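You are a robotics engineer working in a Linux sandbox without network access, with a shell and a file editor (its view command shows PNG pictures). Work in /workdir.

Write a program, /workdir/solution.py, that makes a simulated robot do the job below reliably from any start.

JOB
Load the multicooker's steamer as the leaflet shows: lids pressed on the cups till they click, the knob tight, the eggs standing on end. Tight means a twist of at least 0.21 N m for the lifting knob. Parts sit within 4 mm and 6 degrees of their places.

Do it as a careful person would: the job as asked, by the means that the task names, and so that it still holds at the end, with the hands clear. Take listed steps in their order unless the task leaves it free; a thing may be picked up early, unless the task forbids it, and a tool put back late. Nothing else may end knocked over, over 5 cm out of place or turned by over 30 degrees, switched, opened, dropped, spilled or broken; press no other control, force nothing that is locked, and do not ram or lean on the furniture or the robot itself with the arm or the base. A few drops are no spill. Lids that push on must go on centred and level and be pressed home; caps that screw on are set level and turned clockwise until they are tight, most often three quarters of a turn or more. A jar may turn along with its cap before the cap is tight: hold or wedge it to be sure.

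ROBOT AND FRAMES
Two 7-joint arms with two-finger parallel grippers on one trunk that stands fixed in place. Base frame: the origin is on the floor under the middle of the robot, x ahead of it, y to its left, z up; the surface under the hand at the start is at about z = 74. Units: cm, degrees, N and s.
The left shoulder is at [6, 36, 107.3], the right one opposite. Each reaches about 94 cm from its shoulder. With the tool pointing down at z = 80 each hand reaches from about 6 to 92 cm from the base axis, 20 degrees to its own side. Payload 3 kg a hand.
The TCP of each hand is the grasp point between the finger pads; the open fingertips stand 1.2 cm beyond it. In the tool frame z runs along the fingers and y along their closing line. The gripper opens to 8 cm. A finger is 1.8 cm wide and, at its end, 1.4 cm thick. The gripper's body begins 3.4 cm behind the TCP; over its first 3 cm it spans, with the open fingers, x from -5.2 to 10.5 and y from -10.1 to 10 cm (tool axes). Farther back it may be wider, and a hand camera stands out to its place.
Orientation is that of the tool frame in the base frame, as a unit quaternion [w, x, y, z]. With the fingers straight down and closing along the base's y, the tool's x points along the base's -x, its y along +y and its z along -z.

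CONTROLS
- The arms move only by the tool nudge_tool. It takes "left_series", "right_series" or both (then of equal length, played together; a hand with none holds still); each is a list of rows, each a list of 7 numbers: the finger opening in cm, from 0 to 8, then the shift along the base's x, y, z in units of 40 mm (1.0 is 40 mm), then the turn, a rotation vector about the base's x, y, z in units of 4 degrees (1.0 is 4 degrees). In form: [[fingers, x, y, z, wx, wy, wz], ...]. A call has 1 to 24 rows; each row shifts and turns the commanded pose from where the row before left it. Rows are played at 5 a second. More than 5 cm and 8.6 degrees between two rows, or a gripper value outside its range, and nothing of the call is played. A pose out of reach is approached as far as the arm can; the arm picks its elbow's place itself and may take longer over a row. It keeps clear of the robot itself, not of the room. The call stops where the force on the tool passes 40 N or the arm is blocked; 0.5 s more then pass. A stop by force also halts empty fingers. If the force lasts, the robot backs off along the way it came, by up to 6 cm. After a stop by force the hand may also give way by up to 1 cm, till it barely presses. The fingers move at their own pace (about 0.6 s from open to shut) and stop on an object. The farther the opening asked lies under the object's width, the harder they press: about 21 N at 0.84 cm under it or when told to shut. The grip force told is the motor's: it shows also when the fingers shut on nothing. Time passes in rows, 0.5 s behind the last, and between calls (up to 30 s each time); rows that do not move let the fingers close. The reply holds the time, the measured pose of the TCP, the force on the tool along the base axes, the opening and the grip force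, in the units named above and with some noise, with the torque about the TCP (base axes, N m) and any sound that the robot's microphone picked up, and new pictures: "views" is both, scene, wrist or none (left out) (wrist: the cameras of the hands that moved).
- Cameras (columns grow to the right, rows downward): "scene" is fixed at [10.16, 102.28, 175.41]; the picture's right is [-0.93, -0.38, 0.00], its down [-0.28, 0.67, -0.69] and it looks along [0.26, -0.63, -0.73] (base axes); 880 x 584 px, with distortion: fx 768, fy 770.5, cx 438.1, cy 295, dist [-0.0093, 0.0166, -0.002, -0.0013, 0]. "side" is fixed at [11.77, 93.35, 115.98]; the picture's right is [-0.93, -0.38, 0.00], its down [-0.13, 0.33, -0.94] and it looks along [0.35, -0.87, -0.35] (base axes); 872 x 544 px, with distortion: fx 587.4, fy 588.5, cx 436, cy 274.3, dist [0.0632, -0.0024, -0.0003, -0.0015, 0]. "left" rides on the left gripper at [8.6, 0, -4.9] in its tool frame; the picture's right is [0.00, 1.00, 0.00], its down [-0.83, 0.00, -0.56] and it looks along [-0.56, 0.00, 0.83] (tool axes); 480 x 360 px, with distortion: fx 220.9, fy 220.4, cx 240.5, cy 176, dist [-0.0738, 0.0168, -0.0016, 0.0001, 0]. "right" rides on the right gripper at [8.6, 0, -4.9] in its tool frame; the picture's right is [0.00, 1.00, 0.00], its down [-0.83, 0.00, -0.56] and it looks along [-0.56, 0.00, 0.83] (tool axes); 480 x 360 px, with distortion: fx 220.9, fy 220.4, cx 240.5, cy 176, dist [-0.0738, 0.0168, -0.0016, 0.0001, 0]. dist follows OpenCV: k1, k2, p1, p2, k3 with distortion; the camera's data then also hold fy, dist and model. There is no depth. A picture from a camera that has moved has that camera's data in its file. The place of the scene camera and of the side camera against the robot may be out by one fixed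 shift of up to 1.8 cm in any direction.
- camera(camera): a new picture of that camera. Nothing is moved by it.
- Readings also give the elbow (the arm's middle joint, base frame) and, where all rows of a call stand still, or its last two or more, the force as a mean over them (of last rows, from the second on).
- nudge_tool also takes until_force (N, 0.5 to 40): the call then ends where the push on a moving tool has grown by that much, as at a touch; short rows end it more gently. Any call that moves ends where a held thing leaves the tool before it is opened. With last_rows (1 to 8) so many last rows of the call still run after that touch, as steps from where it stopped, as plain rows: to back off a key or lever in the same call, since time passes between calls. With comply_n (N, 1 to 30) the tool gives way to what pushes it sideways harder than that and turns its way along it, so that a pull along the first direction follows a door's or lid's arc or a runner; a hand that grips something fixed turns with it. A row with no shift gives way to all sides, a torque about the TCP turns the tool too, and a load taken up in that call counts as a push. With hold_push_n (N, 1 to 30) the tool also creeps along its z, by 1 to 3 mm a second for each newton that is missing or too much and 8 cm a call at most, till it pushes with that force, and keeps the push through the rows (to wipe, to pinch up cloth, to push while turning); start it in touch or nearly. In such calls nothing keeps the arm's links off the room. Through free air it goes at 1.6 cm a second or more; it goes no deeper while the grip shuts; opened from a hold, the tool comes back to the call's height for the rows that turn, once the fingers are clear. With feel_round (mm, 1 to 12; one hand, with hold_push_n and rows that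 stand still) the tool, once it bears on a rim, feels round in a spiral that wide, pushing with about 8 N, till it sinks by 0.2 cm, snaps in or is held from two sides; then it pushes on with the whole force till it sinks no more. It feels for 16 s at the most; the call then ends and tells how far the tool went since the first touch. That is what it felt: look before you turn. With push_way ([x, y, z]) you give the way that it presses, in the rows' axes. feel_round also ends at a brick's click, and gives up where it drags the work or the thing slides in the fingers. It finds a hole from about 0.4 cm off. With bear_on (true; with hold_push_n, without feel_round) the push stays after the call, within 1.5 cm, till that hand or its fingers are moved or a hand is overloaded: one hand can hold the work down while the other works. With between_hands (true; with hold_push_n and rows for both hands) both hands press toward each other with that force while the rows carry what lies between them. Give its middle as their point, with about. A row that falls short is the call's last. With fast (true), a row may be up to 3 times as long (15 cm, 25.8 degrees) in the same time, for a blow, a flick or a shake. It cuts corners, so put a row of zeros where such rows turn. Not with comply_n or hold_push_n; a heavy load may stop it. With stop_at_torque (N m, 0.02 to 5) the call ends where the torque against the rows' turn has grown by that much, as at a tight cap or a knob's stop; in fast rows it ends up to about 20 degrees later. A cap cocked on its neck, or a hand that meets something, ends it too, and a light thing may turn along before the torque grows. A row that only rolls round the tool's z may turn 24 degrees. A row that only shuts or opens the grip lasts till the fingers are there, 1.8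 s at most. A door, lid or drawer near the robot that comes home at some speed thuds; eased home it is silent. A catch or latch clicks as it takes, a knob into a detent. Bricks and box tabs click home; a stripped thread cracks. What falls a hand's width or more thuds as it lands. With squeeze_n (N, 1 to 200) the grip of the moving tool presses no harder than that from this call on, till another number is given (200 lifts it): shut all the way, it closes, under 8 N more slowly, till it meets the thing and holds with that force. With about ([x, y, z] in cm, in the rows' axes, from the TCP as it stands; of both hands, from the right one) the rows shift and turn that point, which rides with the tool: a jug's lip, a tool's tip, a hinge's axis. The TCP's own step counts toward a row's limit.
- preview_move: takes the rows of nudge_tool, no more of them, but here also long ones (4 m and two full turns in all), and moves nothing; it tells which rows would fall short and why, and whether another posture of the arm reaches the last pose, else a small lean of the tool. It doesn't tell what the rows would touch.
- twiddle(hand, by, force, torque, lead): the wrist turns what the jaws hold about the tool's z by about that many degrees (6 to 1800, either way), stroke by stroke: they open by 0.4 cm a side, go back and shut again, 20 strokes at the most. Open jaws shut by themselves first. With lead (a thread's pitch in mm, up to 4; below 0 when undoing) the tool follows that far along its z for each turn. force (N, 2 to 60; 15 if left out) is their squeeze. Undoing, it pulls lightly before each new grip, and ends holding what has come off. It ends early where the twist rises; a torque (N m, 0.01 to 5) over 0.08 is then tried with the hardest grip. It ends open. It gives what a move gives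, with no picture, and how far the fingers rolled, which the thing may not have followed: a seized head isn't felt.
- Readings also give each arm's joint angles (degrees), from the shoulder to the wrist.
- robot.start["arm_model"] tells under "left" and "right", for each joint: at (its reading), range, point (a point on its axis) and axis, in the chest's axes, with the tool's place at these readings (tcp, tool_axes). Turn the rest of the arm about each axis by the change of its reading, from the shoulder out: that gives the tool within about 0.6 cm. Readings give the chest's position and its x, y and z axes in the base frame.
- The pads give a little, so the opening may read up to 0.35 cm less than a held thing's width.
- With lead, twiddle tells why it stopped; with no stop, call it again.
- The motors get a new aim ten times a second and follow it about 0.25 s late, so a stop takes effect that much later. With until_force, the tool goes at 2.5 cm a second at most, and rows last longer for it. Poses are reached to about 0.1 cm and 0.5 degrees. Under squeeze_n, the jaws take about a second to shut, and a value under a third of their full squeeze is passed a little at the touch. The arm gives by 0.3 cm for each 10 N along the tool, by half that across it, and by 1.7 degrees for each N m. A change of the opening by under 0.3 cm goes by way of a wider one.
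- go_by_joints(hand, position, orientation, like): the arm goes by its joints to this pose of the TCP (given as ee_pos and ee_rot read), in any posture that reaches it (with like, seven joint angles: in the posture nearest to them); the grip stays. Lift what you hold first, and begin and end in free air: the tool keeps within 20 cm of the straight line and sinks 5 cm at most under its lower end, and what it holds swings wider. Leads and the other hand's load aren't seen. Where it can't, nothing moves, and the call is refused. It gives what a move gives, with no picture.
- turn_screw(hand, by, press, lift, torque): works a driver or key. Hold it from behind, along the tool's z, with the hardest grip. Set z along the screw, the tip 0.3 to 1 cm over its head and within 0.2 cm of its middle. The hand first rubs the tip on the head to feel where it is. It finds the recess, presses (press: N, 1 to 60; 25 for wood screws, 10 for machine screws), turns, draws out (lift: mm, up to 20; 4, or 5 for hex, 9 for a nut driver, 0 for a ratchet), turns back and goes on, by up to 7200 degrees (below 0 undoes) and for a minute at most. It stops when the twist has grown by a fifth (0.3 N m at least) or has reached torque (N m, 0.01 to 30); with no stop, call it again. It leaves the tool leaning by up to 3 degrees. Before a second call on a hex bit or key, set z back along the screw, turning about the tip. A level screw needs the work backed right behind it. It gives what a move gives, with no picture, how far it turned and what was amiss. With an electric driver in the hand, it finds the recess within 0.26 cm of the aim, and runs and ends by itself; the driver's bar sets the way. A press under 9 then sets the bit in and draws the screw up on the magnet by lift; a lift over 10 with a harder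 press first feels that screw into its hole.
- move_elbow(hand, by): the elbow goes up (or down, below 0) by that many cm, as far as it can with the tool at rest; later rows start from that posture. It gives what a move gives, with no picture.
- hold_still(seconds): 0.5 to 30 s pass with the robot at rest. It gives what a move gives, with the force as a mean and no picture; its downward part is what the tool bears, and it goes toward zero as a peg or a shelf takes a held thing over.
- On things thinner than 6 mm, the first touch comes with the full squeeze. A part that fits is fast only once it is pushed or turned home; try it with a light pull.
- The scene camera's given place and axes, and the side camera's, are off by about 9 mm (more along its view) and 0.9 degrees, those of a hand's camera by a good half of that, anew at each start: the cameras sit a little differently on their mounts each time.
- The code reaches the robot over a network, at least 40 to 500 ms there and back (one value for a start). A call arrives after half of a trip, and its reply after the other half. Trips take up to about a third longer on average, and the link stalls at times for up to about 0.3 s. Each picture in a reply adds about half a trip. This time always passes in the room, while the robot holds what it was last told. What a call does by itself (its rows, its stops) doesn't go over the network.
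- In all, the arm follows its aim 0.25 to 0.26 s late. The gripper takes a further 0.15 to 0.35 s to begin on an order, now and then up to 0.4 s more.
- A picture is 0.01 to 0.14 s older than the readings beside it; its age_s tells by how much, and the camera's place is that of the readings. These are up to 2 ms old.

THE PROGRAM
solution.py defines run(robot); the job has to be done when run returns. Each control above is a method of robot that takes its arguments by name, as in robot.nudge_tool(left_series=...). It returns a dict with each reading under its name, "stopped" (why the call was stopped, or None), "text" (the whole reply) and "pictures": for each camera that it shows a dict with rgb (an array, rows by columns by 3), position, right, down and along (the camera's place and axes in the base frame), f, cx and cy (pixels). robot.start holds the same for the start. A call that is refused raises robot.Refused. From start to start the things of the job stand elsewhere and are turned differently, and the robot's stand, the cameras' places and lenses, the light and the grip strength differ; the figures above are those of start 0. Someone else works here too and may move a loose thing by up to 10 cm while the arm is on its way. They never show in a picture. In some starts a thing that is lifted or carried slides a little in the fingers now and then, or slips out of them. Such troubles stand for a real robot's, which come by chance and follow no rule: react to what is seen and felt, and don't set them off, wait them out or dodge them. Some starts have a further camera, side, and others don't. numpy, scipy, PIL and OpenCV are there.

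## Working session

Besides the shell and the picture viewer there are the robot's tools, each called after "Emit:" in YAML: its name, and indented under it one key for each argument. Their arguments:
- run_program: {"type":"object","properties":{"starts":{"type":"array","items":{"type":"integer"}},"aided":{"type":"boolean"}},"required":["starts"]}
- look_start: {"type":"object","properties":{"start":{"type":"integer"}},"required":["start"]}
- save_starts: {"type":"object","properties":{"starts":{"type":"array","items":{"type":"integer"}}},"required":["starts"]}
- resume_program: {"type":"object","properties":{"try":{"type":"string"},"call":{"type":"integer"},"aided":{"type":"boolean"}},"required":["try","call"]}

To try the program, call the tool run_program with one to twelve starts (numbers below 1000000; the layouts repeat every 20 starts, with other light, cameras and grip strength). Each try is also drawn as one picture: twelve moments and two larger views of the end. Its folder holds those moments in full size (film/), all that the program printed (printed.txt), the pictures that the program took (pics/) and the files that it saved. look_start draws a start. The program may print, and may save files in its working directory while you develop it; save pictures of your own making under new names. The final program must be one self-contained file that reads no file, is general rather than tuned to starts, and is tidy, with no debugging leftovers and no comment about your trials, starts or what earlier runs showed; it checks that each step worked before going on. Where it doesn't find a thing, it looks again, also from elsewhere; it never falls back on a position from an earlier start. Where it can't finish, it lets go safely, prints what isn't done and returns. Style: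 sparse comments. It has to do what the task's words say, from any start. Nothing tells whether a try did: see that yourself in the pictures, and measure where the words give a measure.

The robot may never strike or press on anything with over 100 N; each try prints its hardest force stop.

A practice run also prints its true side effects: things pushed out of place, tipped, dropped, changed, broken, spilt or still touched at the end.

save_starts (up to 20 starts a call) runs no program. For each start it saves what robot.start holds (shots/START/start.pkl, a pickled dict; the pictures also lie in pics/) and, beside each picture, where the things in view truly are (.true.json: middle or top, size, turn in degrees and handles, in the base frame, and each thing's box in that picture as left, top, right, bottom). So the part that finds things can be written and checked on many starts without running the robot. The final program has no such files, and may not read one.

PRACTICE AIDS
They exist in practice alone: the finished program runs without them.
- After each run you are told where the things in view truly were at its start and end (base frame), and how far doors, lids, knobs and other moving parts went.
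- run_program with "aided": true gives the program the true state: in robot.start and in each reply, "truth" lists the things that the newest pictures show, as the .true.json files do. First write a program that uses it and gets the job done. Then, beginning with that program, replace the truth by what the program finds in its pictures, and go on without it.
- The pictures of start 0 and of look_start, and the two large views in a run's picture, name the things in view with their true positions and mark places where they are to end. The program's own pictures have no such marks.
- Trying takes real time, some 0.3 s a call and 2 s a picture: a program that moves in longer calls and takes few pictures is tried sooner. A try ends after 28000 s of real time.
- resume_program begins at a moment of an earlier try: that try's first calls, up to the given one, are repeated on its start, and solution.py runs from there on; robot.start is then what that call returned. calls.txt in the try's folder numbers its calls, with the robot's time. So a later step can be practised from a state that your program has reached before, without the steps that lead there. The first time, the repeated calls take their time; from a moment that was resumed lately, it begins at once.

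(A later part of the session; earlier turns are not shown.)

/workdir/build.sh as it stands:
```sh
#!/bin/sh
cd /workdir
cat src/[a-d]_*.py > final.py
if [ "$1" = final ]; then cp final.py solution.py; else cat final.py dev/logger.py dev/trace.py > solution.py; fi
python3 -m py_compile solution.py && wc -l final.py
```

```bash
cd /workdir; sed -n 1,460p src/d_job.py
```

```text
# ---------------------------------------------------------------- the job

# height: of the TCP over the foot; ledge: what the fingertips must stay over; play: of the fingers on the way down.
Grip = namedtuple('Grip', 'height ledge width play squeeze')
GRIPS = {
    'cup': Grip(3.7, 0, 5.3, 2.1, 15),
    'lid': Grip(2.2, .8, 1.62, 2.4, 200),
    'sleeve': Grip(6.2, 0, 2.45, 2.4, 200),
    'rack': Grip(1.85, .4, 2.8, 2.2, 200),
    'knob': Grip(3.7, 0, 3.1, 2.1, 200),
    'egg': Grip(3.4, 0, 4.35, 1.7, 10),
}
COUNTS = {'rack': 1, 'cup': 4, 'lid': 4, 'egg': 6, 'sleeve': 1, 'knob': 1}
# How far over its place a part first meets the steamer.
ENTRY = {'cup': 1.2, 'lid': .5, 'sleeve': 9.8, 'rack': 3., 'knob': 1., 'egg': 1.45}
TRAY_FLOOR, TRAY_TOP = .67, 2.
SAFE_FALL = 2.45
TABLE = np.array([57., 3, 0]), np.array([42, 67])
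SURVEYS = [
    [((40, 44, 0, 20), (40, -14, 0, 20)), ((40, 14, 0, 20), (40, -44, 0, 20)),
     ((60, 14, 0, 8), (60, -42, 0, 8)), ((60, 42, 0, 8), (60, -14, 0, 8))],
    [((66, 30, 0, 0), (64, -28, 0, 0)), ((50, 56, 20, 15), (52, -2, 20, 15)),
     ((34, 56, 20, 28), (32, -4, 20, 28)), ((32, 28, -20, 30), (32, -28, -20, 30)),
     ((50, 0, -20, 15), (46, -56, -20, 15))],
]
Plan = namedtuple('Plan', 'cost hand thing grasp goal release')


def attitudes(tilts, step, end=360):
    return [spin(yaw) @ turn([0, tilt, 0]) for tilt in tilts for yaw in range(0, end, step)]


FALLEN = {'egg': attitudes([85, 40], 30), 'sleeve': attitudes([90], 12, 180), 'knob': attitudes([90, 72], 15),
          'cup': attitudes([90], 15), 'rack': attitudes([7, 16, 26], 45), 'lid': []}


def width(held):
    """How far apart the fingers are on a thing that is given in the tool's frame."""
    along = held.R[1, 2] ** 2
    return float(np.sqrt(GRIPS[held.kind].width ** 2 * (1 - along) + held.height ** 2 * along))


def opening(held):
    return min(width(held) + GRIPS[held.kind].play, 8.)


def resting(kind, R, level):
    thing = Thing(kind, [0, 0, 0], R)
    return raised(thing, level - thing.bottom)


def overlap(a, b):
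    apart = a.middle - b.middle
    return norm(apart[:2]) < .75 * (a.radius + b.radius) and abs(apart[2]) < .4 * (a.height + b.height)


def few(plans, count):
    """The first plans of each hand."""
    return [plan for k, plan in enumerate(plans) if sum(other.hand is plan.hand for other in plans[:k]) < count]


class Job:
    def __init__(self, robot):
        self.robot = robot
        self.hands = [Hand(robot, side) for side in ('left', 'right')]
        self.table = 74.
        self.base = self.tray = self.leaflet = None
        self.loose, self.vacated, self.broken, self.tight = [], [], [], False

    # ------------------------------------------------------------ room to move

    def things(self):
        return self.loose + (self.base.parts() if self.base else [])

    def obstacles(self, without=()):
        found = [thing.columns() for thing in self.things() if thing not in without] + [[[0, 0, 1, 0]]]
        if self.tray:
            p = self.tray.world(grid(np.linspace(-8.7, 8.7, 7), np.linspace(-5.3, 5.3, 5), [TRAY_TOP]))
            found.append(np.insert(p, 2, 2.3, axis=1))
        if self.leaflet:
            p = grid(np.arange(0, 18, 2), np.linspace(-21, 21, 22), [0])
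            p[:, 2] = np.minimum(1.73 * (p[:, 0] + 1.5), 28)
            found.append(np.insert(self.leaflet.world(p), 2, 1.6, axis=1))
        return np.vstack([np.insert(np.array(columns, float), 4, k, axis=1) for k, columns in enumerate(found)])

    def crowding(self, at, body, obstacles):
        points = at.world(body)
        if points[:, 2].min() < self.table + .2:
            return np.inf
        gaps = clearances(points, obstacles)
        return np.inf if gaps.min() < .1 else float((.3 * np.maximum(2.5 - gaps, 0) ** 2 / (gaps + .1)).sum())

    def levels(self, hand, poses, body, obstacles):
        """The tool's height on each stretch between the poses."""
        start, end, needs = poses[0].p, poses[-1].p, []
        beside, over, floor = (1.2, 1.8, 0) if hand.held else (2, 2.5, 5 * (norm((end - start)[:2]) > 6))
        for at in poses:
            points = at.world(body)
            aside, above = offsets_to(points, columns_near(points, obstacles))
            needs.append(at.p[2] + over - above[aside < beside].min(initial=points[:, 2].min() - self.table - floor))
        needs = np.maximum(needs[:-1], needs[1:])
        if not hand.held:
            return np.full(len(needs), max(needs.max(), min(start[2], end[2])))
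        steps = np.minimum(needs.min() + 2.5 * np.ceil((needs - needs.min()) / 2.5 - .1), needs.max())
        if hand.held.kind == 'egg':
            safe = self.table + SAFE_FALL + hand.at.p[2] - hand.load().bottom
            steps = np.where(needs < safe + over - .4, safe, needs.max())
        return ndimage.grey_closing(np.r_[start[2], steps, end[2]], 7, mode='nearest')[1:-1]

    def course(self, hand, corners, body, obstacles):
        """The cost of the way over the corners, which grows with its height, and its stops."""
        poses, bends = corners[:1], []
        for a, b in zip(corners, corners[1:]):
            count = 2 + int(norm((b.p - a.p)[:2]) / 1.5 + abs(hand.heading(b) - hand.heading(a)) / 8)
            poses += hand.between(a, b, np.arange(1, count + 1) / count)
            bends.append(poses[-1])
        start, end, levels = corners[0], corners[-1], self.levels(hand, poses, body, obstacles)
        stops = [raised(start, max(levels[0] - start.p[2], 0))]
        for at, before, after in zip(poses[1:], levels, levels[1:]):
            if before != after or at in bends:
                stops += [raised(at, before - at.p[2]), raised(at, after - at.p[2])]
        stops += [raised(end, max(levels[-1] - end.p[2], 0)), end]
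        fall = levels - self.table - (hand.at.p[2] - hand.load().bottom if hand.held else 0)
        lengths = [norm((b.p - a.p)[:2]) + angle_between(a, b) / 5 for a, b in zip(poses, poses[1:])]
        return lengths @ (fall + 10 * (fall > SAFE_FALL + .1)) + 4 * len(stops), stops

    def way(self, hand, end, gap):
        """An empty hand goes up, across and down. A load stays low, and goes round tall things rather than over."""
        body, obstacles = gripper(max(hand.gap, gap), hand.held), self.obstacles()

        def cheapest(corners, detours):
            free = [at for at in detours
                    if hand.strain(raised(at, 5)) < 3 and (np.abs(at.p - TABLE[0])[:2] < TABLE[1] - 10).all()]
            return min([corners] + [corners + [at] for at in free],
                       key=lambda option: self.course(hand, option + [end], body, obstacles)[0])

        corners, across = [hand.at], np.cross(UP, end.p - hand.at.p)
        if hand.held and norm(across) > 10:
            corners = cheapest(corners, [pose(p, hand.at.R) for p in hand.at.p + polar(7, np.arange(0, 360, 30))])
            corners = cheapest(corners, [pose(at.p + shift * unit(across), at.R) for at, shift in
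                                         product(hand.between(corners[-1], end, [.5, .85]), (-14, -7, 7, 14))])
        return self.course(hand, corners + [end], body, obstacles)[1]

    def unwind(self, hand):
        hand.move(raised(hand.at, max(self.table + 29 - hand.at.p[2], 0)))
        if hand.at.p[2] > self.table + 20:
            hand.unwind()

    def park(self, hand):
        """Takes an arm out of the other's way, into a plain posture."""
        bay = pose(hand.shoulder + [26, 22 * hand.sign, -3], tool(40 * hand.sign))
        for _ in range(3):
            if norm(hand.at.p - bay.p) > 5:
                hand.move(*self.way(hand, bay, hand.opening))
            if norm(hand.at.p - bay.p) > 5 or not hand.held and (hand.wound_up or abs(hand.joints[2]) > 25):
                self.unwind(hand)
            if norm(hand.at.p - bay.p) < 5:
                return
        raise Mishap('the %s arm could not get out of the way' % hand.side)

    def other(self, hand):
        return self.hands[hand is self.hands[0]]

    def make_room(self, hand):
        self.park(self.other(hand))
        if hand.wound_up and not hand.held:
            self.park(hand)

    def travel(self, hand, end, gap=0.):
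        """Tells whether the hand got there."""
        self.make_room(hand)
        over, *rest = self.way(hand, end, gap)
        if hand.held and hand.load().bottom < self.table + 1:
            # A load that has sunk to the fingertips is left where it is, not taken higher.
            low = list(takewhile(lambda at: at.p[2] < over.p[2] + .1, rest))
            hand.move(over, *low)
            if hand.gap < width(hand.held) - .45 and hand.load().bottom < self.table + 3:
                hand.lose()
            over, rest = hand.at, rest[len(low):]
        elif gap != hand.opening and not hand.held:
            hand.move(over)
            hand.opening = gap
        hand.move(over, *rest)
        arrived = norm(hand.at.p - end.p) < 1.5
        if hand.held and hand.wound_up and not arrived:
            self.unwind(hand)
        return arrived

    # ------------------------------------------------------------ looking

    def viewpoint(self, hand, target, distance, yaw, pitch, aside, drawback):
        """The free pose nearest to the one asked from which the hand's camera sees target, and its cost."""
        body, obstacles, options, best = gripper(8, hand.held), self.obstacles(), [], (np.inf, None)
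        changes = grid(np.arange(-100, 101, 20), [0, -10, 10, 20, -20, -35, 35], [0, 3, 7, 14])
        for more_yaw, more_pitch, farther in changes:
            R = tool(bearing(target - hand.shoulder) + yaw + more_yaw, pitch + more_pitch)
            at = pose(target - R @ (CAMERA_AXES @ [aside, 0, distance + farther] + CAMERA_AT), R)
            if -36 < pitch + more_pitch < 46:
                options.append((abs(more_yaw) / 40 + abs(more_pitch) / 15 + farther / 4 + hand.strain(at) / 2, at))
        for cost, at in sorted(options, key=lambda option: option[0]):
            if cost >= best[0]:
                break
            cost, points = cost + drawback(at.world(CAMERA_AT)), at.world(body)
            if cost < best[0] and points[:, 2].min() > self.table + 9 and clearances(points, obstacles).min() > 2:
                best = cost, at
        return best

    def look_at(self, target, distance, yaw=0, pitch=10, aside=0, hand=None, drawback=lambda eye: 0):
        hand = hand or next((h for h in self.hands if h.held and h.held.kind != 'rack'), None)
        hands = [hand] if hand else [h for h in self.hands if not h.held]
        barred = []

        def cost(eye):
            return drawback(eye) + 30 * any(norm(eye - other) < 6 for other in barred)

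        for _ in range(5):
            options = [(*self.viewpoint(h, target, distance, yaw, pitch, aside, cost), h) for h in hands]
            _, at, hand = min(options, key=lambda option: option[0] + norm(option[2].at.p - target) / 20)
            if at is None:
                break
            self.make_room(hand)
            if hand.reaches(raised(hand.at, max(at.p[2] - hand.at.p[2], 0)), at):
                self.travel(hand, at, 8.)
                return [hand.look()]
            barred.append(at.world(CAMERA_AT))
        return []

    def look_round(self, thing, yaws=(45, -45)):
        """Two low views of a thing, as clear as can be had and about square to each other."""
        views, others = [], self.neighbours(thing)

        def drawback(eye):
            hidden = 1 - len(thing.outline(eye, .5, others)[0]) / len(thing.outline(eye, .5)[0])
            steep = unit(eye - thing.middle)[2] - .6
            ways = [unit((p - thing.middle)[:2]) for p in [eye] + [view.eye for view in views]]
            return 16 * max(hidden - .25, 0) + 14 * max(steep, 0) + sum(8 * (way @ ways[0]) ** 2 for way in ways[1:])

        for yaw in yaws:
            views += self.look_at(thing.middle, max(14, 2.4 * thing.radius), yaw, -20, drawback=drawback)
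        return views

    def survey(self, stations):
        views = []
        for hand in self.hands:
            hand.opening = 8.
            hand.move(raised(hand.at, max(self.table + 30 - hand.at.p[2], 0)))
        for station in stations:
            series = {}
            for hand, (x, y, yaw, pitch) in zip(self.hands, station):
                end = pose([x, y, self.table + 32], tool(yaw, pitch))
                series[hand.side + '_series'] = hand.rows(hand.eased(hand.at, end))
            count = max(map(len, series.values())) + 2
            series = {name: rows + [[8.] + [0.] * 6] * (count - len(rows)) for name, rows in series.items()}
            for k in range(0, count, 24):
                reply = self.robot.nudge_tool(**{name: rows[k:k + 24] for name, rows in series.items()},
                                              views='wrist' if k + 24 >= count else 'none')
            for hand in self.hands:
                hand.read(reply)
                views.append(View(reply, hand.side, hand.mount, hand.wood))
        return views

    def renewed(self, views):
        return [View(v.reply, v.side, h.mount, h.wood) for v in views for h in self.hands if h.side == v.side]

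    def neighbours(self, thing):
        """What may hide a part of the thing."""
        near = [t for t in self.things() if norm(t.middle - thing.middle) < thing.radius + t.radius + 8
                and not (t.kind == thing.kind and overlap(t, thing))]
        if thing.kind == 'base':
            return [t for t in near if t in self.loose]
        return near + [Thing('cell', [*thing.p[:2], self.table])] if self.in_tray(thing) else near

    def in_tray(self, thing):
        return thing.kind == 'egg' and thing.tilt < 45 and abs(thing.p[2] - self.table - TRAY_FLOOR) < .3

    def steady(self, thing):
        """Whether it stands upright on the table or in the tray."""
        levels = self.table + np.array([0, TRAY_FLOOR] if thing.kind == 'egg' else [0])
        return thing.tilt < .01 and np.abs(levels - thing.p[2]).min() < .01

    def refine(self, thing, views, others=None, slack=.5):
        others = self.neighbours(thing) if others is None else others
        yaw = 4 * slack if thing.kind in SYMMETRY else 0
        reaches = (6, 4, 2.5, 1.5, 1.5) if min(view.pixel(thing.middle) for view in views) < .09 else (3, 2, 1.5, 1.5)
        if self.steady(thing):
            return fit(thing, views, [slack, slack, 0, 0, 0, yaw], others, reaches=reaches)
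        return fit(thing, views, [slack] * 3 + [40 * slack] * 2 + [yaw], others, thing.R, reaches + (1.5, 1.5))

    def merit(self, thing):
        return thing.score + .04 * self.steady(thing)

    def shelves(self, kind):
        """The middle and the radius of each raised surface on which a dropped thing may come to rest."""
        if kind == 'rack':
            return [(self.base.world(UP * 6.4), 8)]
        found = [(t.world(UP * SOLIDS[t.kind][0][2]), t.radius) for t in self.things() if t.kind in SYMMETRY]
        return found + ([(self.tray.world(UP * TRAY_TOP), 11)] if self.tray else [])

    def templates(self, kind, centre, span, fallen):
        """The ways in which a thing may rest, each with the middle and the span of the area where it may."""
        for level in [0, TRAY_FLOOR] if kind == 'egg' else [0]:
            yield resting(kind, np.eye(3), self.table + level), centre, span
        if fallen:
            yield from ((resting(kind, R, self.table), centre, span) for R in FALLEN[kind])
            for top, radius in self.shelves(kind):
                low = np.maximum(centre[:2] - span, top[:2] - radius)
                high = np.minimum(centre[:2] + span, top[:2] + radius)
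                for R in [np.eye(3)] + FALLEN[kind] * (kind != 'rack') if (low < high).all() else []:
                    yield resting(kind, R, top[2]), (low + high) / 2, (high - low) / 2

    def locate(self, kind, views, centre, span, count=1, fallen=False, without=None):
        """Things of a kind that the views show and that aren't known yet, the best seen first."""
        known, found, chosen = [t for t in self.things() if t is not without], [], []
        for template, *area in self.templates(kind, centre, span, fallen):
            steady = self.steady(template)
            solid = [t for t in known if t.kind == kind or steady or max(t.radius, template.radius) < 5]
            for thing in scan(template, views, *area, count + 4 if steady else 2):
                if kind in SYMMETRY:
                    thing = best_of([thing.moved(0, thing.R[:, 2] * yaw) for yaw in range(0, SYMMETRY[kind], 4)], views)
                if not any(overlap(thing, t) for t in solid) and not any(norm(thing.p - t.p) < 1.5 for t in known):
                    found.append(self.refine(thing, views, [t for t in self.neighbours(thing) if t is not without]))
        for thing in sorted(found, key=self.merit, reverse=True):
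            if self.shows(thing, views) and not any(overlap(thing, other) for other in chosen):
                chosen.append(thing)
        return chosen[:count]

    def shows(self, thing, views):
        colour = tint(thing.kind, views, thing.swatch()[None])[0]
        return thing.score > .42 and colour > .3 or thing.score > .6 and colour > .05

    def loaded(self, kind):
        return sum(t.kind == kind for t in self.base.load) if self.base else 0

    def missing(self, kind):
        return COUNTS[kind] - self.broken.count(kind) - self.loaded(kind) - sum(t.kind == kind for t in self.loose)

    def take_stock(self, views, kinds):
        for fallen in (False, True):
            for kind in kinds:
                if self.missing(kind) > 0:
                    self.loose += self.locate(kind, views, *TABLE, self.missing(kind), fallen)

    def explore(self):
        views = []
        for stations in SURVEYS:
            views += self.survey(stations)
            area = grid(np.arange(30, 70), np.arange(-35, 45), [self.table])
            for hand in self.hands:
                hand.wood = np.median(np.vstack([v.colours_at(area) for v in views if v.side == hand.side]), 0)
            views = self.renewed(views)
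            self.leaflet, self.tray = find_leaflet(views, self.table), find_tray(views, self.table)
            bases = [base for hand in self.hands
                     for base in self.locate('base', [v for v in views if v.side == hand.side], *TABLE)]
            if bases:
                break
        else:
            raise Mishap('the steamer base was not found')
        self.base = max(bases, key=lambda base: base.score)
        self.calibrate()
        views = self.renewed(views)
        self.leaflet, self.tray = find_leaflet(views, self.table), find_tray(views, self.table)
        self.take_stock(views, COUNTS)
        if any(self.missing(kind) for kind in COUNTS):
            self.take_stock(views + self.survey(SURVEYS[1]), COUNTS)

    def review(self):
        """Goes over the table again, as things may have been moved."""
        views = self.survey(SURVEYS[0])
        self.tray = find_tray(views, self.table) or self.tray
        self.loose = [seen for seen in (self.refine(thing, views) for thing in self.loose) if self.shows(seen, views)]
        self.take_stock(views, COUNTS)

    def calibrate(self):
        """Finds each camera's mounting error, the table's height and the way the hexagonal post is turned."""
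        first = min(self.hands, key=lambda hand: norm(hand.shoulder - self.base.p))
        for hand in sorted(self.hands, key=lambda hand: hand is not first):
            for _ in range(3):
                views = [view for station in ((22, -50, 0, 7), (24, 0, -10, 0), (22, 50, 0, -7), (21, 20, 32, 0))
                         for view in self.look_at(self.base.p, *station, hand=hand)]
                mount, base, good = calibrate(views, self.base, 1 if hand is first else .01)
                if not good:
                    mount, base, good = calibrate(views, self.base, 1)
                if good:
                    break
                self.find_base()
            else:
                raise Mishap('the %s camera could not be calibrated' % hand.side)
            hand.mount, self.base, self.table = mount, base, base.p[2]
            if hand is first:
                overhead = self.renewed(views[-1:]) + self.look_at(base.world(UP * 10), 12, -20, 32, hand=hand)
                self.base = max((base, base.moved(0, UP * 90)), key=lambda b: hexagon_agreement(b, overhead))

    def find_base(self):
        for yaw in (0, 50, -50):
            views = self.look_at(self.base.p, 34, yaw, 20)
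            others = [hand.load() for hand in self.hands if hand.held]
            turned = [self.base.moved(0, UP * angle) for angle in (0, -15, 15, -30, 30)] if views else []
            found = [fit(best_of([t.moved(0, UP * angle) for angle in range(-8, 9, 4)], views, others), views,
                         [.5, .5, 0, 0, 0, 3], others) for base in turned for t in scan(base, views, base.p, 14, 2)]
            if found and max(base.score for base in found) > .42:
                self.base = max(found, key=lambda base: base.score)
                return
        raise Mishap('the steamer base was not found again')

    def follow_base(self, view, others):
        """Updates the steamer's pose; tells whether the view shows it about where it was."""
        shifted, turned = (fit(self.base, [view], [.3, .3, 0, 0, 0, yaw], others, reaches=(6, 4, 2.5, 1.5, 1.5))
                           for yaw in (0, 2))
        base = turned if angle_between(turned, self.base) > 2.5 else shifted
        if base.score > .35 and (base is turned or norm(base.p - self.base.p) > .05):
            self.base = base
        return base.score > .35

    def candidates(self, kind, near):
        """What looks like such a part: first close by, then over the whole table."""
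        views = []
        for distance, yaw, pitch in ((24, 0, 20), (26, 50, 5), (36, -50, 15)):
            views += self.look_at(np.r_[near[:2], self.table + 2], distance, yaw, pitch)
            if len(views) > 1:
                found = self.locate(kind, views, near, distance - 10, 2, fallen=True)
                found += [self.examine(self.base.carrying(at), views) for at in self.places() if at.kind == kind]
                yield from sorted((thing for thing in found if self.shows(thing, views)), key=self.merit, reverse=True)
        for stations in SURVEYS:
            views = self.survey(stations)
            for fallen in (False, True):
                yield from self.locate(kind, views, *TABLE, 3, fallen)

    def search(self, kind, near):
        """Looks for a part that is not where it was, till a close look confirms it."""
        dismissed = []
        for thing in self.candidates(kind, near):
            if not any(overlap(thing, other) and thing.score < other.score + .1 for other in dismissed):
                close = self.look_round(thing)
                seen = self.scrutinise(thing, close) if close else thing
                if not close or self.shows(seen, close):
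                    return self.loose.append(seen)
                dismissed.append(thing)

    def scrutinise(self, thing, views):
        """Weighs all the ways in which the thing may stand or lie about there."""
        rivals = self.locate(thing.kind, views, thing.middle, 3.5, fallen=True, without=thing)
        best = max([self.refine(thing, views)] + rivals, key=self.merit)
        if best.kind == 'egg' and self.steady(best):
            leaning = self.refine(raised(best, .02), views)
            return leaning if leaning.tilt > 3 else best
        return best

    def replace(self, thing, seen):
        self.loose[self.loose.index(thing)] = seen
        return seen

    def spot(self, thing, views):
        """The thing where the views show it now, even if it was moved."""
        seen = self.scrutinise(thing, views) if len(views) > 1 else self.refine(thing, views)
        if not (self.shows(seen, views) or seen.score > .3 and norm(seen.middle - thing.middle) < .3):
            found = self.locate(thing.kind, views[-1:], thing.middle, 12, without=thing)
            if not found or self.in_tray(thing) and norm(found[0].p - thing.p) > 1.5:
                self.loose.remove(thing)
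                if self.in_tray(thing):
```

```bash
cd /workdir; sed -n 461,914p src/d_job.py
```

```text
                    self.review()
                else:
                    self.search(thing.kind, thing.middle)
                raise Mishap('the %s was not where it had been' % thing.kind)
            seen = found[0]
        return self.replace(thing, seen)

    # ------------------------------------------------------------ planning

    def grasp_on(self, thing, R):
        grip, tips, axis = GRIPS[thing.kind], grid([-.9, .9], [0], [1.25]) @ R.T, thing.R[:, 2]
        height = max(grip.height, grip.ledge + .15 - (tips @ axis).min())
        at = pose(thing.world(UP * height) if abs(R[:, 1] @ axis) < .4 else thing.middle, R)
        floor = thing.middle[2] - thing.radius if thing.tilt > 45 else self.table
        return raised(at, max(floor + .35 - at.p[2] - tips[:, 2].min(), 0))

    def grips(self, thing, goal):
        """Groups of tool attitudes for taking the thing, each with a cost for how far it is from the plain grip."""
        kind, heading = thing.kind, bearing(thing.R[:, 2])
        if goal.tilt > 45:
            slants = (0, 30, -30, 60, -60, 90) if kind == 'egg' else (0, 90)
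            return [(abs(slant) / 15 + abs(pitch) / 12, [tool(heading + slant + flip, pitch)])
                    for slant, flip, pitch in product(slants, (0, 180), (0, 12, -12, 24, -24))]
        if kind == 'knob' and goal.p[2] > self.table + 1:
            pitches = [0]
        elif thing.tilt > 20:
            pitches = range(-55, 56, 5)
        else:
            pitches = [0, 8, -8, 15, -15] + ([] if kind == 'rack' else [22, -22, 30, -30])
        # The rack's hub has twelve flats, and turns in the fingers unless it is held by two of them.
        frame = thing.R if kind == 'rack' else spin(heading) @ turn([0, thing.tilt, 0])
        groups = [range(15, 360, 60), range(45, 360, 60)] if kind == 'rack' else [range(0, 360, 10)]
        return [(abs(pitch) / 12 + (pitch / 25) ** 2, [frame @ tool(yaw, pitch) for yaw in yaws])
                for pitch, yaws in product(pitches, groups)]

    def release_pose(self, held, goal, angle):
        """The tool's pose that has the held thing at goal, turned by angle about its axis."""
        R = goal.R @ spin(angle) @ held.R.T
        at = pose(goal.p - R @ held.p, R)
        if held.kind == 'sleeve' and goal.p[2] > self.table + 1:
            return raised(at, max(self.table + 11.9 - 3.4 / max(-R[2, 2], .85) - at.p[2], 0))
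        return at

    def easiest(self, hand, poses, gap, obstacles):
        """The cost of the easiest of the poses, and that pose."""
        body, best = gripper(gap), (np.inf, None)
        strains = [max(hand.strain(at), hand.strain(raised(at, 11))) for at in poses]
        for k in np.argsort(strains):
            if strains[k] < best[0]:
                best = min(best, (strains[k] + self.crowding(poses[k], body, obstacles), poses[k]), key=lambda b: b[0])
        return best

    def best_release(self, hand, held, goal, obstacles):
        if goal.tilt > 45:
            angles = [-bearing(held.R[2])]
        else:
            angles = np.arange(0, 360, 60) if held.kind == 'rack' else np.arange(0, 360, 10) - yaw_of(held.R.T)
        poses = [self.release_pose(held, goal, angle) for angle in angles]
        return self.easiest(hand, poses, width(held) + .8, obstacles)

    def plans(self, thing, goal, without=None):
        """Ways to take a thing to goal, the easiest first."""
        obstacles, found = self.obstacles([thing, without]), []
        for extra, group in sorted(self.grips(thing, goal), key=lambda grips: grips[0]):
            if found and found[0].cost < extra - 1:
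                break
            grasps = [self.grasp_on(thing, R) for R in group
                      if R[2, 2] < -.5 and abs(R[2, 1]) < (.13 if thing.tilt > 45 else .45)]
            for hand in self.hands if grasps else []:
                cost, grasp = self.easiest(hand, grasps, opening(grasps[0].relative(thing)), obstacles)
                if grasp:
                    more, release = self.best_release(hand, grasp.relative(thing), goal, obstacles)
                    if release:
                        found.append(Plan(cost + more + extra, hand, thing, grasp, goal, release))
            found.sort(key=lambda plan: plan.cost)
        return found

    def free_places(self, thing):
        """Places where a thing can be stood for a moment: those that parts came from."""
        obstacles, found = self.obstacles([thing]), []
        for old in self.vacated:
            if old.kind == thing.kind and old.p[2] > self.table + .3:
                if not any(overlap(old, other) for other in self.loose):
                    found.append(old)
            elif old.p[2] < self.table + .3:
                place = Thing(thing.kind, old.p)
                if clearances(place.skin(), obstacles).min() > 2:
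                    found.append(place)
        return found

    def relays(self, thing, goal):
        """Plans that stand the thing on a free place from which it is easier to take to goal."""
        for place in self.free_places(thing):
            first = few(self.plans(thing, place), 2) if norm(place.p - thing.p) > 2 or not self.steady(thing) else []
            onward = first and self.plans(place, goal, thing)
            if onward or first and not self.steady(thing):
                wobbly = thing.kind == 'egg' and not self.in_tray(place)
                extra = (onward[0].cost if onward else 30) + (12 if wobbly else 4)
                yield from (plan._replace(cost=plan.cost + extra) for plan in first)

    def layings(self, thing):
        """Plans that lay a fallen thing in the open, pointing so that it can be stood up there."""
        obstacles = self.obstacles([thing])
        places = [place for place in self.free_places(thing) if place.p[2] < self.table + .3]
        places.sort(key=lambda at: norm(at.p - thing.p) / 10 - min(offsets_to(at.p[None], obstacles)[0].min(), 16))
        tilts = {thing.tilt, 80} if thing.kind == 'egg' else {thing.tilt}
        for place, tilt, heading in product(places[:3], tilts, range(0, 360, 45)):
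            lying = resting(thing.kind, spin(heading) @ turn([0, tilt, 0]), self.table)
            lying = lying.moved((place.p - lying.middle) * [1, 1, 0])
            onward = self.plans(lying, place, thing)
            if onward or norm(place.p - thing.p) > 8:
                extra = onward[0].cost if onward else 50
                yield from (plan._replace(cost=plan.cost + extra) for plan in few(self.plans(thing, lying), 1))

    def route(self, things, goal):
        """The first leg of the easiest way to get one of the things to goal, if there is any."""
        direct = [plan for thing in things for plan in self.plans(thing, goal)]
        relays = (plan for thing in things for plan in self.relays(thing, goal))
        layings = (plan for thing in things if thing.tilt > 45 for plan in self.layings(thing))
        return (self.first_in_reach([plan for plan in direct if plan.cost <= 14], goal)
                or self.first_in_reach([plan for plan in direct if plan.cost > 14] + list(relays), goal)
                or self.first_in_reach(layings, goal))

    def first_in_reach(self, plans, goal):
        for plan in few(sorted(plans, key=lambda plan: plan.cost + norm(plan.thing.p - goal.p) / 8), 10):
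            grasp, release = plan.grasp, plan.release
            self.make_room(plan.hand)
            if plan.hand.reaches(raised(grasp, 8), grasp, raised(grasp, 12), raised(release, 8), release):
                return plan

    # ------------------------------------------------------------ handling

    def pick(self, plan, wary):
        """Grips the thing; declines if it is too far from where the plan has it."""
        hand, thing, grip = plan.hand, plan.thing, GRIPS[plan.thing.kind]
        wide = opening(plan.grasp.relative(thing))
        doubtful = wary or not self.steady(thing) or thing.kind == 'egg' and not (self.in_tray(thing) and thing.score)
        views = self.look_round(thing) if doubtful else []
        if not self.travel(hand, backed(plan.grasp, 12 if thing.kind == 'rack' else 7), wide):
            raise Mishap('the %s arm fell short' % hand.side)
        views.append(hand.look())
        thing = self.spot(thing, views)

        def grasp():
            Q = turn(np.degrees(np.cross(plan.thing.R[:, 2], thing.R[:, 2])))
            if thing.kind == 'rack':
                Q = turn(thing.R[:, 2] * wrap(yaw_of((Q @ plan.thing.R).T @ thing.R), 60)) @ Q
            return pose(thing.middle + Q @ (plan.grasp.p - plan.thing.middle), Q @ plan.grasp.R)

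        if norm(thing.middle - plan.thing.middle) > .6 or norm(thing.R[:, 2] - plan.thing.R[:, 2]) > .1:
            return False
        if angle_between(grasp(), plan.grasp) > 7:
            return False
        hand.settle(backed(grasp(), thing.height - grip.height + 2.2 if self.steady(thing) else 4), .2)
        if hand.lower(grasp(), 5, .4) > .5:
            raise Mishap('the fingers met something over the %s' % thing.kind)
        views.append(hand.look())
        seen = self.refine(thing, views[-1:] if self.steady(thing) else views, slack=.2)
        if agreement(seen, views[-1:]) < .2:
            raise Mishap('the %s is not between the fingers' % thing.kind)
        thing = self.replace(thing, self.refine(seen, views, slack=.2))
        hand.settle(grasp() if self.steady(thing) else pose(grasp().p, hand.at.R), .08 if thing.kind == 'egg' else .15)
        if thing.kind == 'knob' and overlap(thing, Thing('knob', self.base.world(UP * 10.4))):
            hand.twiddle(-1080, 3)
        hand.set_fingers(0., grip.squeeze)
        if abs(hand.gap - width(hand.at.relative(thing))) > .4:
            hand.set_fingers(wide)
            raise Mishap('the %s was not gripped' % thing.kind)
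        self.loose.remove(thing)
        hand.held, hand.sounds = hand.at.relative(thing), ''
        hand.held.p[1] -= hand.held.middle[1]
        if self.steady(thing) and not any(norm(old.p - thing.p) < 2 for old in self.vacated):
            self.vacated.append(thing)
        return True

    def check_grip(self, hand, view):
        """Measures how the thing lies in the fingers, in case it has slid."""
        thing, axes = view.tool.carrying(hand.held), view.tool.R
        twist = 1.5 if thing.kind == 'rack' else 0
        seen = fit(thing, [view], [.05, .02, .1, .2, .5, twist], frame=axes)
        if seen.score < .5:
            shifts = grid([0, -.2, .2], [0], np.arange(-.2, 2.6 if thing.kind == 'egg' else 1.9, .1))
            options = [thing.moved(axes[:, 0] * across - UP * down) for across, _, down in shifts]
            slid = fit(best_of(options, [view]), [view], [.1, .02, .1, .2, 1.5, twist], frame=axes)
            if slid.score > max(seen.score + .12, .35):
                seen = slid
        hand.held = view.tool.relative(seen)

    def carry(self, hand, goal, entry):
        """Takes the held thing to just over goal() and returns the tool's pose for setting it down."""
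        def aligned(release):
            now = release.carrying(hand.held)
            angle = yaw_of(goal().R.T @ now.R)
            return self.release_pose(hand.held, goal(), angle - wrap(angle, 60) * (now.kind == 'rack'))

        for _ in range(3):
            _, release = self.best_release(hand, hand.held, goal(), self.obstacles())
            if not (release and self.travel(hand, self.hovering(hand, release, goal(), entry + 2.5))):
                break
            view = hand.look()
            self.check_grip(hand, view)
            if hand.held.kind != 'rack' and norm((goal().p - self.base.p)[:2]) < 9:
                if not self.follow_base(view, [hand.load()] + self.loose):
                    self.find_base()
                    continue
            at = aligned(release)
            if angle_between(at, release) < 5 and norm((at.p - release.p)[:2]) < 1:
                hand.settle(self.hovering(hand, at, goal(), entry + .5), .12)
                return at
        raise Mishap('the %s could not be brought over its place' % hand.held.kind)

    @staticmethod
    def hovering(hand, at, goal, height):
        return raised(at, goal.p[2] + height - at.carrying(hand.held).p[2])

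    def seat(self, hand, at):
        """Lets the held thing find its seat; tells whether it rests at the right height."""
        goal = at.carrying(hand.held)
        hand.lower(raised(at, -.6), 2.5, .15, 2.6)
        hand.nestle(at.p[2] - .5)
        if hand.at.p[2] > at.p[2] + .5 and hand.held.kind != 'egg':
            hand.feel_round()
        if abs(hand.at.p[2] - at.p[2]) > .5:
            self.check_grip(hand, hand.look())
        return abs(hand.load().middle[2] - goal.middle[2]) < .5

    def press_lid(self, hand, at):
        hand.sounds = ''
        hand.lower(at, 4, .1, .7)
        for force in (12, 20, 28):
            if 'snap' not in hand.sounds:
                hand.creep(raised(at, -1), force, .1)
        return abs(hand.at.p[2] - at.p[2]) < (.5 if 'snap' in hand.sounds else .12)

    def slide_on(self, hand, at):
        """Lowers the sleeve or the rack over the stud and down the post."""
        over = raised(at, self.table + 10.5 - at.carrying(hand.held).p[2])
        if hand.lower(over, 4, .25) > .4:
            return False
        hand.settle(over, .08)
        end = raised(at, -.5 * (hand.held.kind == 'rack'))
        hand.lower(end, 5, .25, .7)
        if hand.at.p[2] > over.p[2] - .8:
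            hand.feel_round()
        if hand.at.p[2] > at.p[2] + .3:
            hand.lower(pose([*hand.at.p[:2], end.p[2]], hand.at.R), 8, .15, .7)
        return abs(hand.at.p[2] - at.p[2]) < .3

    def screw_on(self, hand, at):
        """Tells whether the knob was screwed on; it is let go unless it never met the thread."""
        if .85 < hand.lower(at, 3, .1, .85) < 1.3:
            hand.feel_round()
        if not .2 < hand.at.p[2] - at.p[2] < .85:
            return False
        hand.held = None
        for _ in range(2):
            hand.twiddle(1080, 3, torque=.26)
            hand.set_fingers(0.)
            hand.follow([pose(hand.at.p, spin(-angle) @ hand.at.R) for angle in range(1, 16)], stop_at_torque=.24)
            self.tight = 'torque' in (hand.reply['stopped'] or '')
            if self.tight:
                break
        return True

    def let_go(self, hand, kind):
        gap, hand.held = width(hand.held) if hand.held else GRIPS[kind].width, None
        hand.set_fingers(gap + .8, GRIPS[kind].squeeze)
        hand.move(raised(hand.at, 12 if kind == 'rack' else 8))

    def set_down(self, hand, place):
        standing = self.seat(hand, self.carry(hand, lambda: place, 1.5))
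        self.let_go(hand, place.kind)
        if standing:
            self.loose.append(Thing(place.kind, place.p, place.R))
        else:
            self.search(place.kind, place.p)

    def put_aside(self, hand):
        """Puts the held thing on the nearest free place, or else straight down."""
        thing = hand.load()
        for place in sorted(self.free_places(thing), key=lambda place: norm(place.p - thing.p)):
            if self.best_release(hand, hand.held, place, self.obstacles())[1]:
                return self.set_down(hand, place)
        hand.lower(raised(hand.at, self.table - thing.p[2] - .5), 3, .3)
        hand.dropped = hand.load()
        self.let_go(hand, thing.kind)

    def examine(self, goal, views):
        """The part at or just over its place, as the views show it."""
        others = self.neighbours(goal)
        guess = best_of([raised(goal, height) for height in np.arange(0, 1.3, .2)], views, others)
        if goal.kind == 'egg' and len(views) > 1:
            return fit(guess, views, [.2, .2, .2, 20, 20, 0], others, reaches=(4, 3, 2, 1.5, 1.5, 1.5, 1.5))
        return fit(guess, views, [.2, .2, .1, 2, 2, 3 * (goal.kind == 'rack')], others, reaches=(6, 4, 2.5, 1.5, 1.5))

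    @staticmethod
    def seated(seen, goal, tilt=5):
        return seen.score > .3 and norm(seen.middle - goal.middle) < .35 and seen.tilt < tilt

    def confirm(self, views, place):
        """Looks at a part that was let go. It counts as loaded only if it sits right."""
        if not self.follow_base(views[0], [self.base.carrying(place)] + self.loose) and place.kind != 'rack':
            self.find_base()
        goal = self.base.carrying(place)
        seen = self.examine(goal, views)
        for yaws in (45, -45), (90, 0):
            if place.kind == 'egg' and len(views) == 1 or not self.seated(seen, goal, 3):
                views += self.look_round(goal, yaws)
                seen = self.examine(goal, views)
        if not self.seated(seen, goal):
            if self.shows(seen, views):
                self.loose.append(seen)
            else:
                self.search(place.kind, goal.p)
            raise Mishap('the %s does not sit right' % place.kind)
        p = np.r_[seen.p[:2], goal.p[2]] if place.kind == 'cup' else goal.p
        R = spin(yaw_of(seen.R)) if place.kind == 'rack' else goal.R
        self.base.load.append(self.base.relative(Thing(place.kind, p, R)))
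        return seen

    def deliver(self, hand, place):
        kind = place.kind
        at = self.carry(hand, lambda: self.base.carrying(place), ENTRY[kind])
        insert = {'lid': self.press_lid, 'sleeve': self.slide_on, 'rack': self.slide_on, 'knob': self.screw_on}
        if not insert.get(kind, self.seat)(hand, at):
            hand.move(raised(hand.at, at.p[2] + ENTRY[kind] + 2 - hand.at.p[2]))
            if kind == 'rack':
                # If the steamer is where it should be, the post's corners may lie the other way.
                before = self.base
                self.find_base()
                if norm(before.p - self.base.p) < .3:
                    place.R = spin(30) @ place.R
            raise Mishap('the %s did not go into its place' % kind)
        self.let_go(hand, kind)
        self.confirm([hand.look()], place)

    # ------------------------------------------------------------ the order of things

    def places(self):
        """The parts' places on the base, in the leaflet's order, as far as they are known by now."""
        cups, racks = ([t for t in self.base.load if t.kind == kind] for kind in ('cup', 'rack'))
        places = [Thing('cup', seat) for seat in sorted(SEATS, key=lambda seat: -self.base.world(seat)[0])]
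        places += [Thing('lid', cup.p + UP * 3.7) for cup in cups]
        places += [Thing('sleeve', UP * 1.6), Thing('rack', UP * 8.4), Thing('knob', UP * 10.4)]
        for rack in racks:
            holes = rack.world(HOLES - UP * 1.05)
            far = int(np.linalg.norm(self.base.world(holes) - self.hands[1].shoulder, axis=1).argmax())
            order = (far + np.array([0, 1, -1, 2, -2, 3])) % 6
            places += [Thing('egg', holes[k], rack.R @ spin(60 * k)) for k in order]
        return [at for at in places if not any(t.kind == at.kind and overlap(t, at) for t in self.base.load)]

    def recover(self, failures):
        """Gets empty hands clear after a mishap and looks for what they dropped; now and then starts afresh."""
        for hand in self.hands:
            if hand.held and failures % 3 == 0:
                self.put_aside(hand)
            if not hand.held and hand.at.p[2] < self.table + 16:
                hand.set_fingers(hand.opening or min(hand.gap + .8, 8.))
                hand.move(raised(hand.at, 7))
            if hand.dropped:
                thing, hand.dropped = hand.dropped, None
                if 'crash' in hand.sounds:
                    self.broken.append(thing.kind)
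                else:
                    self.search(thing.kind, thing.middle)
        if failures % 3 == 0:
            self.review()

    def attempt(self, place, wary):
        hand = next((hand for hand in self.hands if hand.held), None)
        if not hand:
            things = [thing for thing in self.loose if thing.kind == place.kind]
            if not things:
                return self.search(place.kind, self.base.p)
            goal = self.base.carrying(place)
            for thing in things:
                if self.seated(thing, goal) and place.kind not in ('lid', 'knob'):
                    self.loose.remove(thing)
                    return self.base.load.append(self.base.relative(thing) if place.kind == 'rack' else place)
            plan = self.route(things, goal)
            if not plan:
                for thing in things:
                    close = [] if self.steady(thing) else self.look_round(thing)
                    if close:
                        self.spot(thing, close)
                raise Mishap('no way was found to move the %s' % place.kind)
            if not self.pick(plan, wary):
                return
            hand = plan.hand
            if plan.goal is not goal:
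                return self.set_down(hand, plan.goal)
        self.deliver(hand, place)

    def install(self, place):
        count, failures, shaken = len(self.base.load), 0, False
        for _ in range(16):
            try:
                if shaken:
                    self.recover(failures)
                    shaken = False
                if COUNTS[place.kind] - self.broken.count(place.kind) == self.loaded(place.kind):
                    break
                self.attempt(place, failures > 1)
            except Mishap as mishap:
                print('Trying again: %s.' % mishap)
                failures, shaken = failures + 1, True
            if len(self.base.load) > count:
                return
        raise Mishap('the %s could not be put in its place' % place.kind)

    def inspect(self):
        """Looks over the eggs once more; those that have been disturbed count as loose again."""
        views = [view for yaw in (40, -40) for view in self.look_at(self.base.world(UP * 10), 20, yaw, 20)]
        if views and self.follow_base(views[0], self.loose):
            for place in [thing for thing in self.base.load if thing.kind == 'egg']:
                goal = self.base.carrying(place)
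                if not self.seated(self.examine(goal, views), goal, 7):
                    self.base.load.remove(place)
                    try:
                        self.confirm(views[-1:], place)
                    except Mishap as mishap:
                        print('Trying again: %s.' % mishap)

    def work(self):
        self.explore()
        for _ in range(3):
            while self.places():
                self.install(self.places()[0])
            self.inspect()
            if not self.places():
                break

    def finish(self):
        """Puts down whatever is still held, takes the hands away and tells what is not done."""
        for hand in self.hands:
            try:
                if hand.held:
                    self.put_aside(hand)
                self.park(hand)
            except Mishap as mishap:
                print('Could not tidy up: %s.' % mishap)
        undone = ['%d %s(s) not in place' % (count - self.loaded(kind), kind) for kind, count in COUNTS.items()
                  if self.loaded(kind) < count]
        undone += ['knob not tight'] * (not self.tight) + ['%s broken' % kind for kind in self.broken]
        print('Not done: %s.' % ', '.join(undone) if undone else 'The steamer is loaded.')


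def run(robot):
    job = Job(robot)
    try:
        job.work()
    except Mishap as mishap:
        print('Giving up: %s.' % mishap)
    job.finish()
```

```bash
cd /workdir; ./build.sh; cat dev/tr.sh; ls runs | tail -30; cat runs/026_start63/printed.txt | head -30; cat runs/026_start74/printed.txt | head -30; cat dev/drop.py
```

```text
1642 final.py
#!/bin/sh
# compact trace: dev/tr.sh run [from-call|word] [to-call] [exclude-regex]
f=/workdir/runs/$1/trace.txt; [ -f $f ] || f=$(ls /workdir/runs/$1*/trace.txt | head -1)
a=${2:-0}; case $a in [a-z]*) a=$(grep -m1 "install $a" $f | awk '{print $1}');; esac
sed -E 's/ -> / /; s/^ +//; s/([[ s-])0\./\1./g; s/ snap M.*//' $f | awk -v a=$a -v b=${3:-99999} '$1>=a && $1<=b' | grep -vE "${4:-follow_base True}" | cut -c1-150
023_start26
023_start27
023_start28
023_start29
023_start34
023_start36
024_start40
024_start41
024_start42
024_start43
024_start44
024_start45
024_start46
024_start47
024_start48
024_start49
024_start51
024_start53
025_start0
025_start1
025_start2
025_start3
026_start60
026_start61
026_start63
026_start65
026_start69
026_start70
026_start72
026_start74
Trying again: the rack did not go into its place.
Trying again: the left arm could not get out of the way.
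Trying again: the rack did not go into its place.
The steamer is loaded.
Trying again: the rack did not go into its place.
Trying again: the rack did not go into its place.
Trying again: the rack did not go into its place.
Trying again: the rack slipped out of the fingers.
Trying again: the rack slipped out of the fingers.
Trying again: the rack did not go into its place.
Trying again: the rack is not between the fingers.
The steamer is loaded.


# dev only: lets things fall on purpose, to practise the recoveries
_DROP = {'cup': .06, 'lid': .04, 'sleeve': .35, 'rack': .5, 'knob': .5, 'egg': .3}
_rng = [None]; _drops = [0]; _count = [None]
_pick0 = Job.pick
def _pick(self, plan, wary):
    if _rng[0] is None: _rng[0] = np.random.default_rng(int(abs(self.robot.start['left_ee_pos'][0] * 1e4 + self.robot.start['right_ee_pos'][1] * 77700)))
    _count[0] = None
    r = _pick0(self, plan, wary); kind = plan.thing.kind
    if r and _drops[0] < 5 and _rng[0].random() < _DROP[kind]:
        _drops[0] += 1; _DROP[kind] *= .6 if kind == 'egg' else .2
        _count[0] = int(_rng[0].integers(5, 20)) if kind != 'rack' else int(_rng[0].integers(12, 32))
    return r
Job.pick = _pick
_follow0 = Hand.follow
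def _follow(self, poses, **options):
    if not self.held or _count[0] is None or options: return _follow0(self, poses, **options)
    if _count[0] + 2 >= len(poses):
        _count[0] = max(_count[0] - len(poses) - 3, 0)
        return _follow0(self, poses)
    k, _count[0] = _count[0], None
    if k > 14:
        _follow0(self, poses[:k - 14]); poses = poses[k - 14:]; k = 14
    poses = poses + [poses[-1]] * 8
    rows = self.rows(poses[:k + 7]); kind = self.held.kind
    for r in rows[k:k + 2]: r[0] = min(self.gap + .5, 8.)
    held, self.held = self.held, None
    self.call('nudge_tool', **{self.side + '_series': rows})
    self.held = held
    _say('%d FORCED DROP %s gap %.2f heard %s' % (_n(), _s(poses[k + 2].carrying(held)), self.gap, self.sounds))
    if self.gap < GRIPS[kind].width * .6: self.lose()
    return _follow0(self, poses[k + 7:])
Hand.follow = _follow
```

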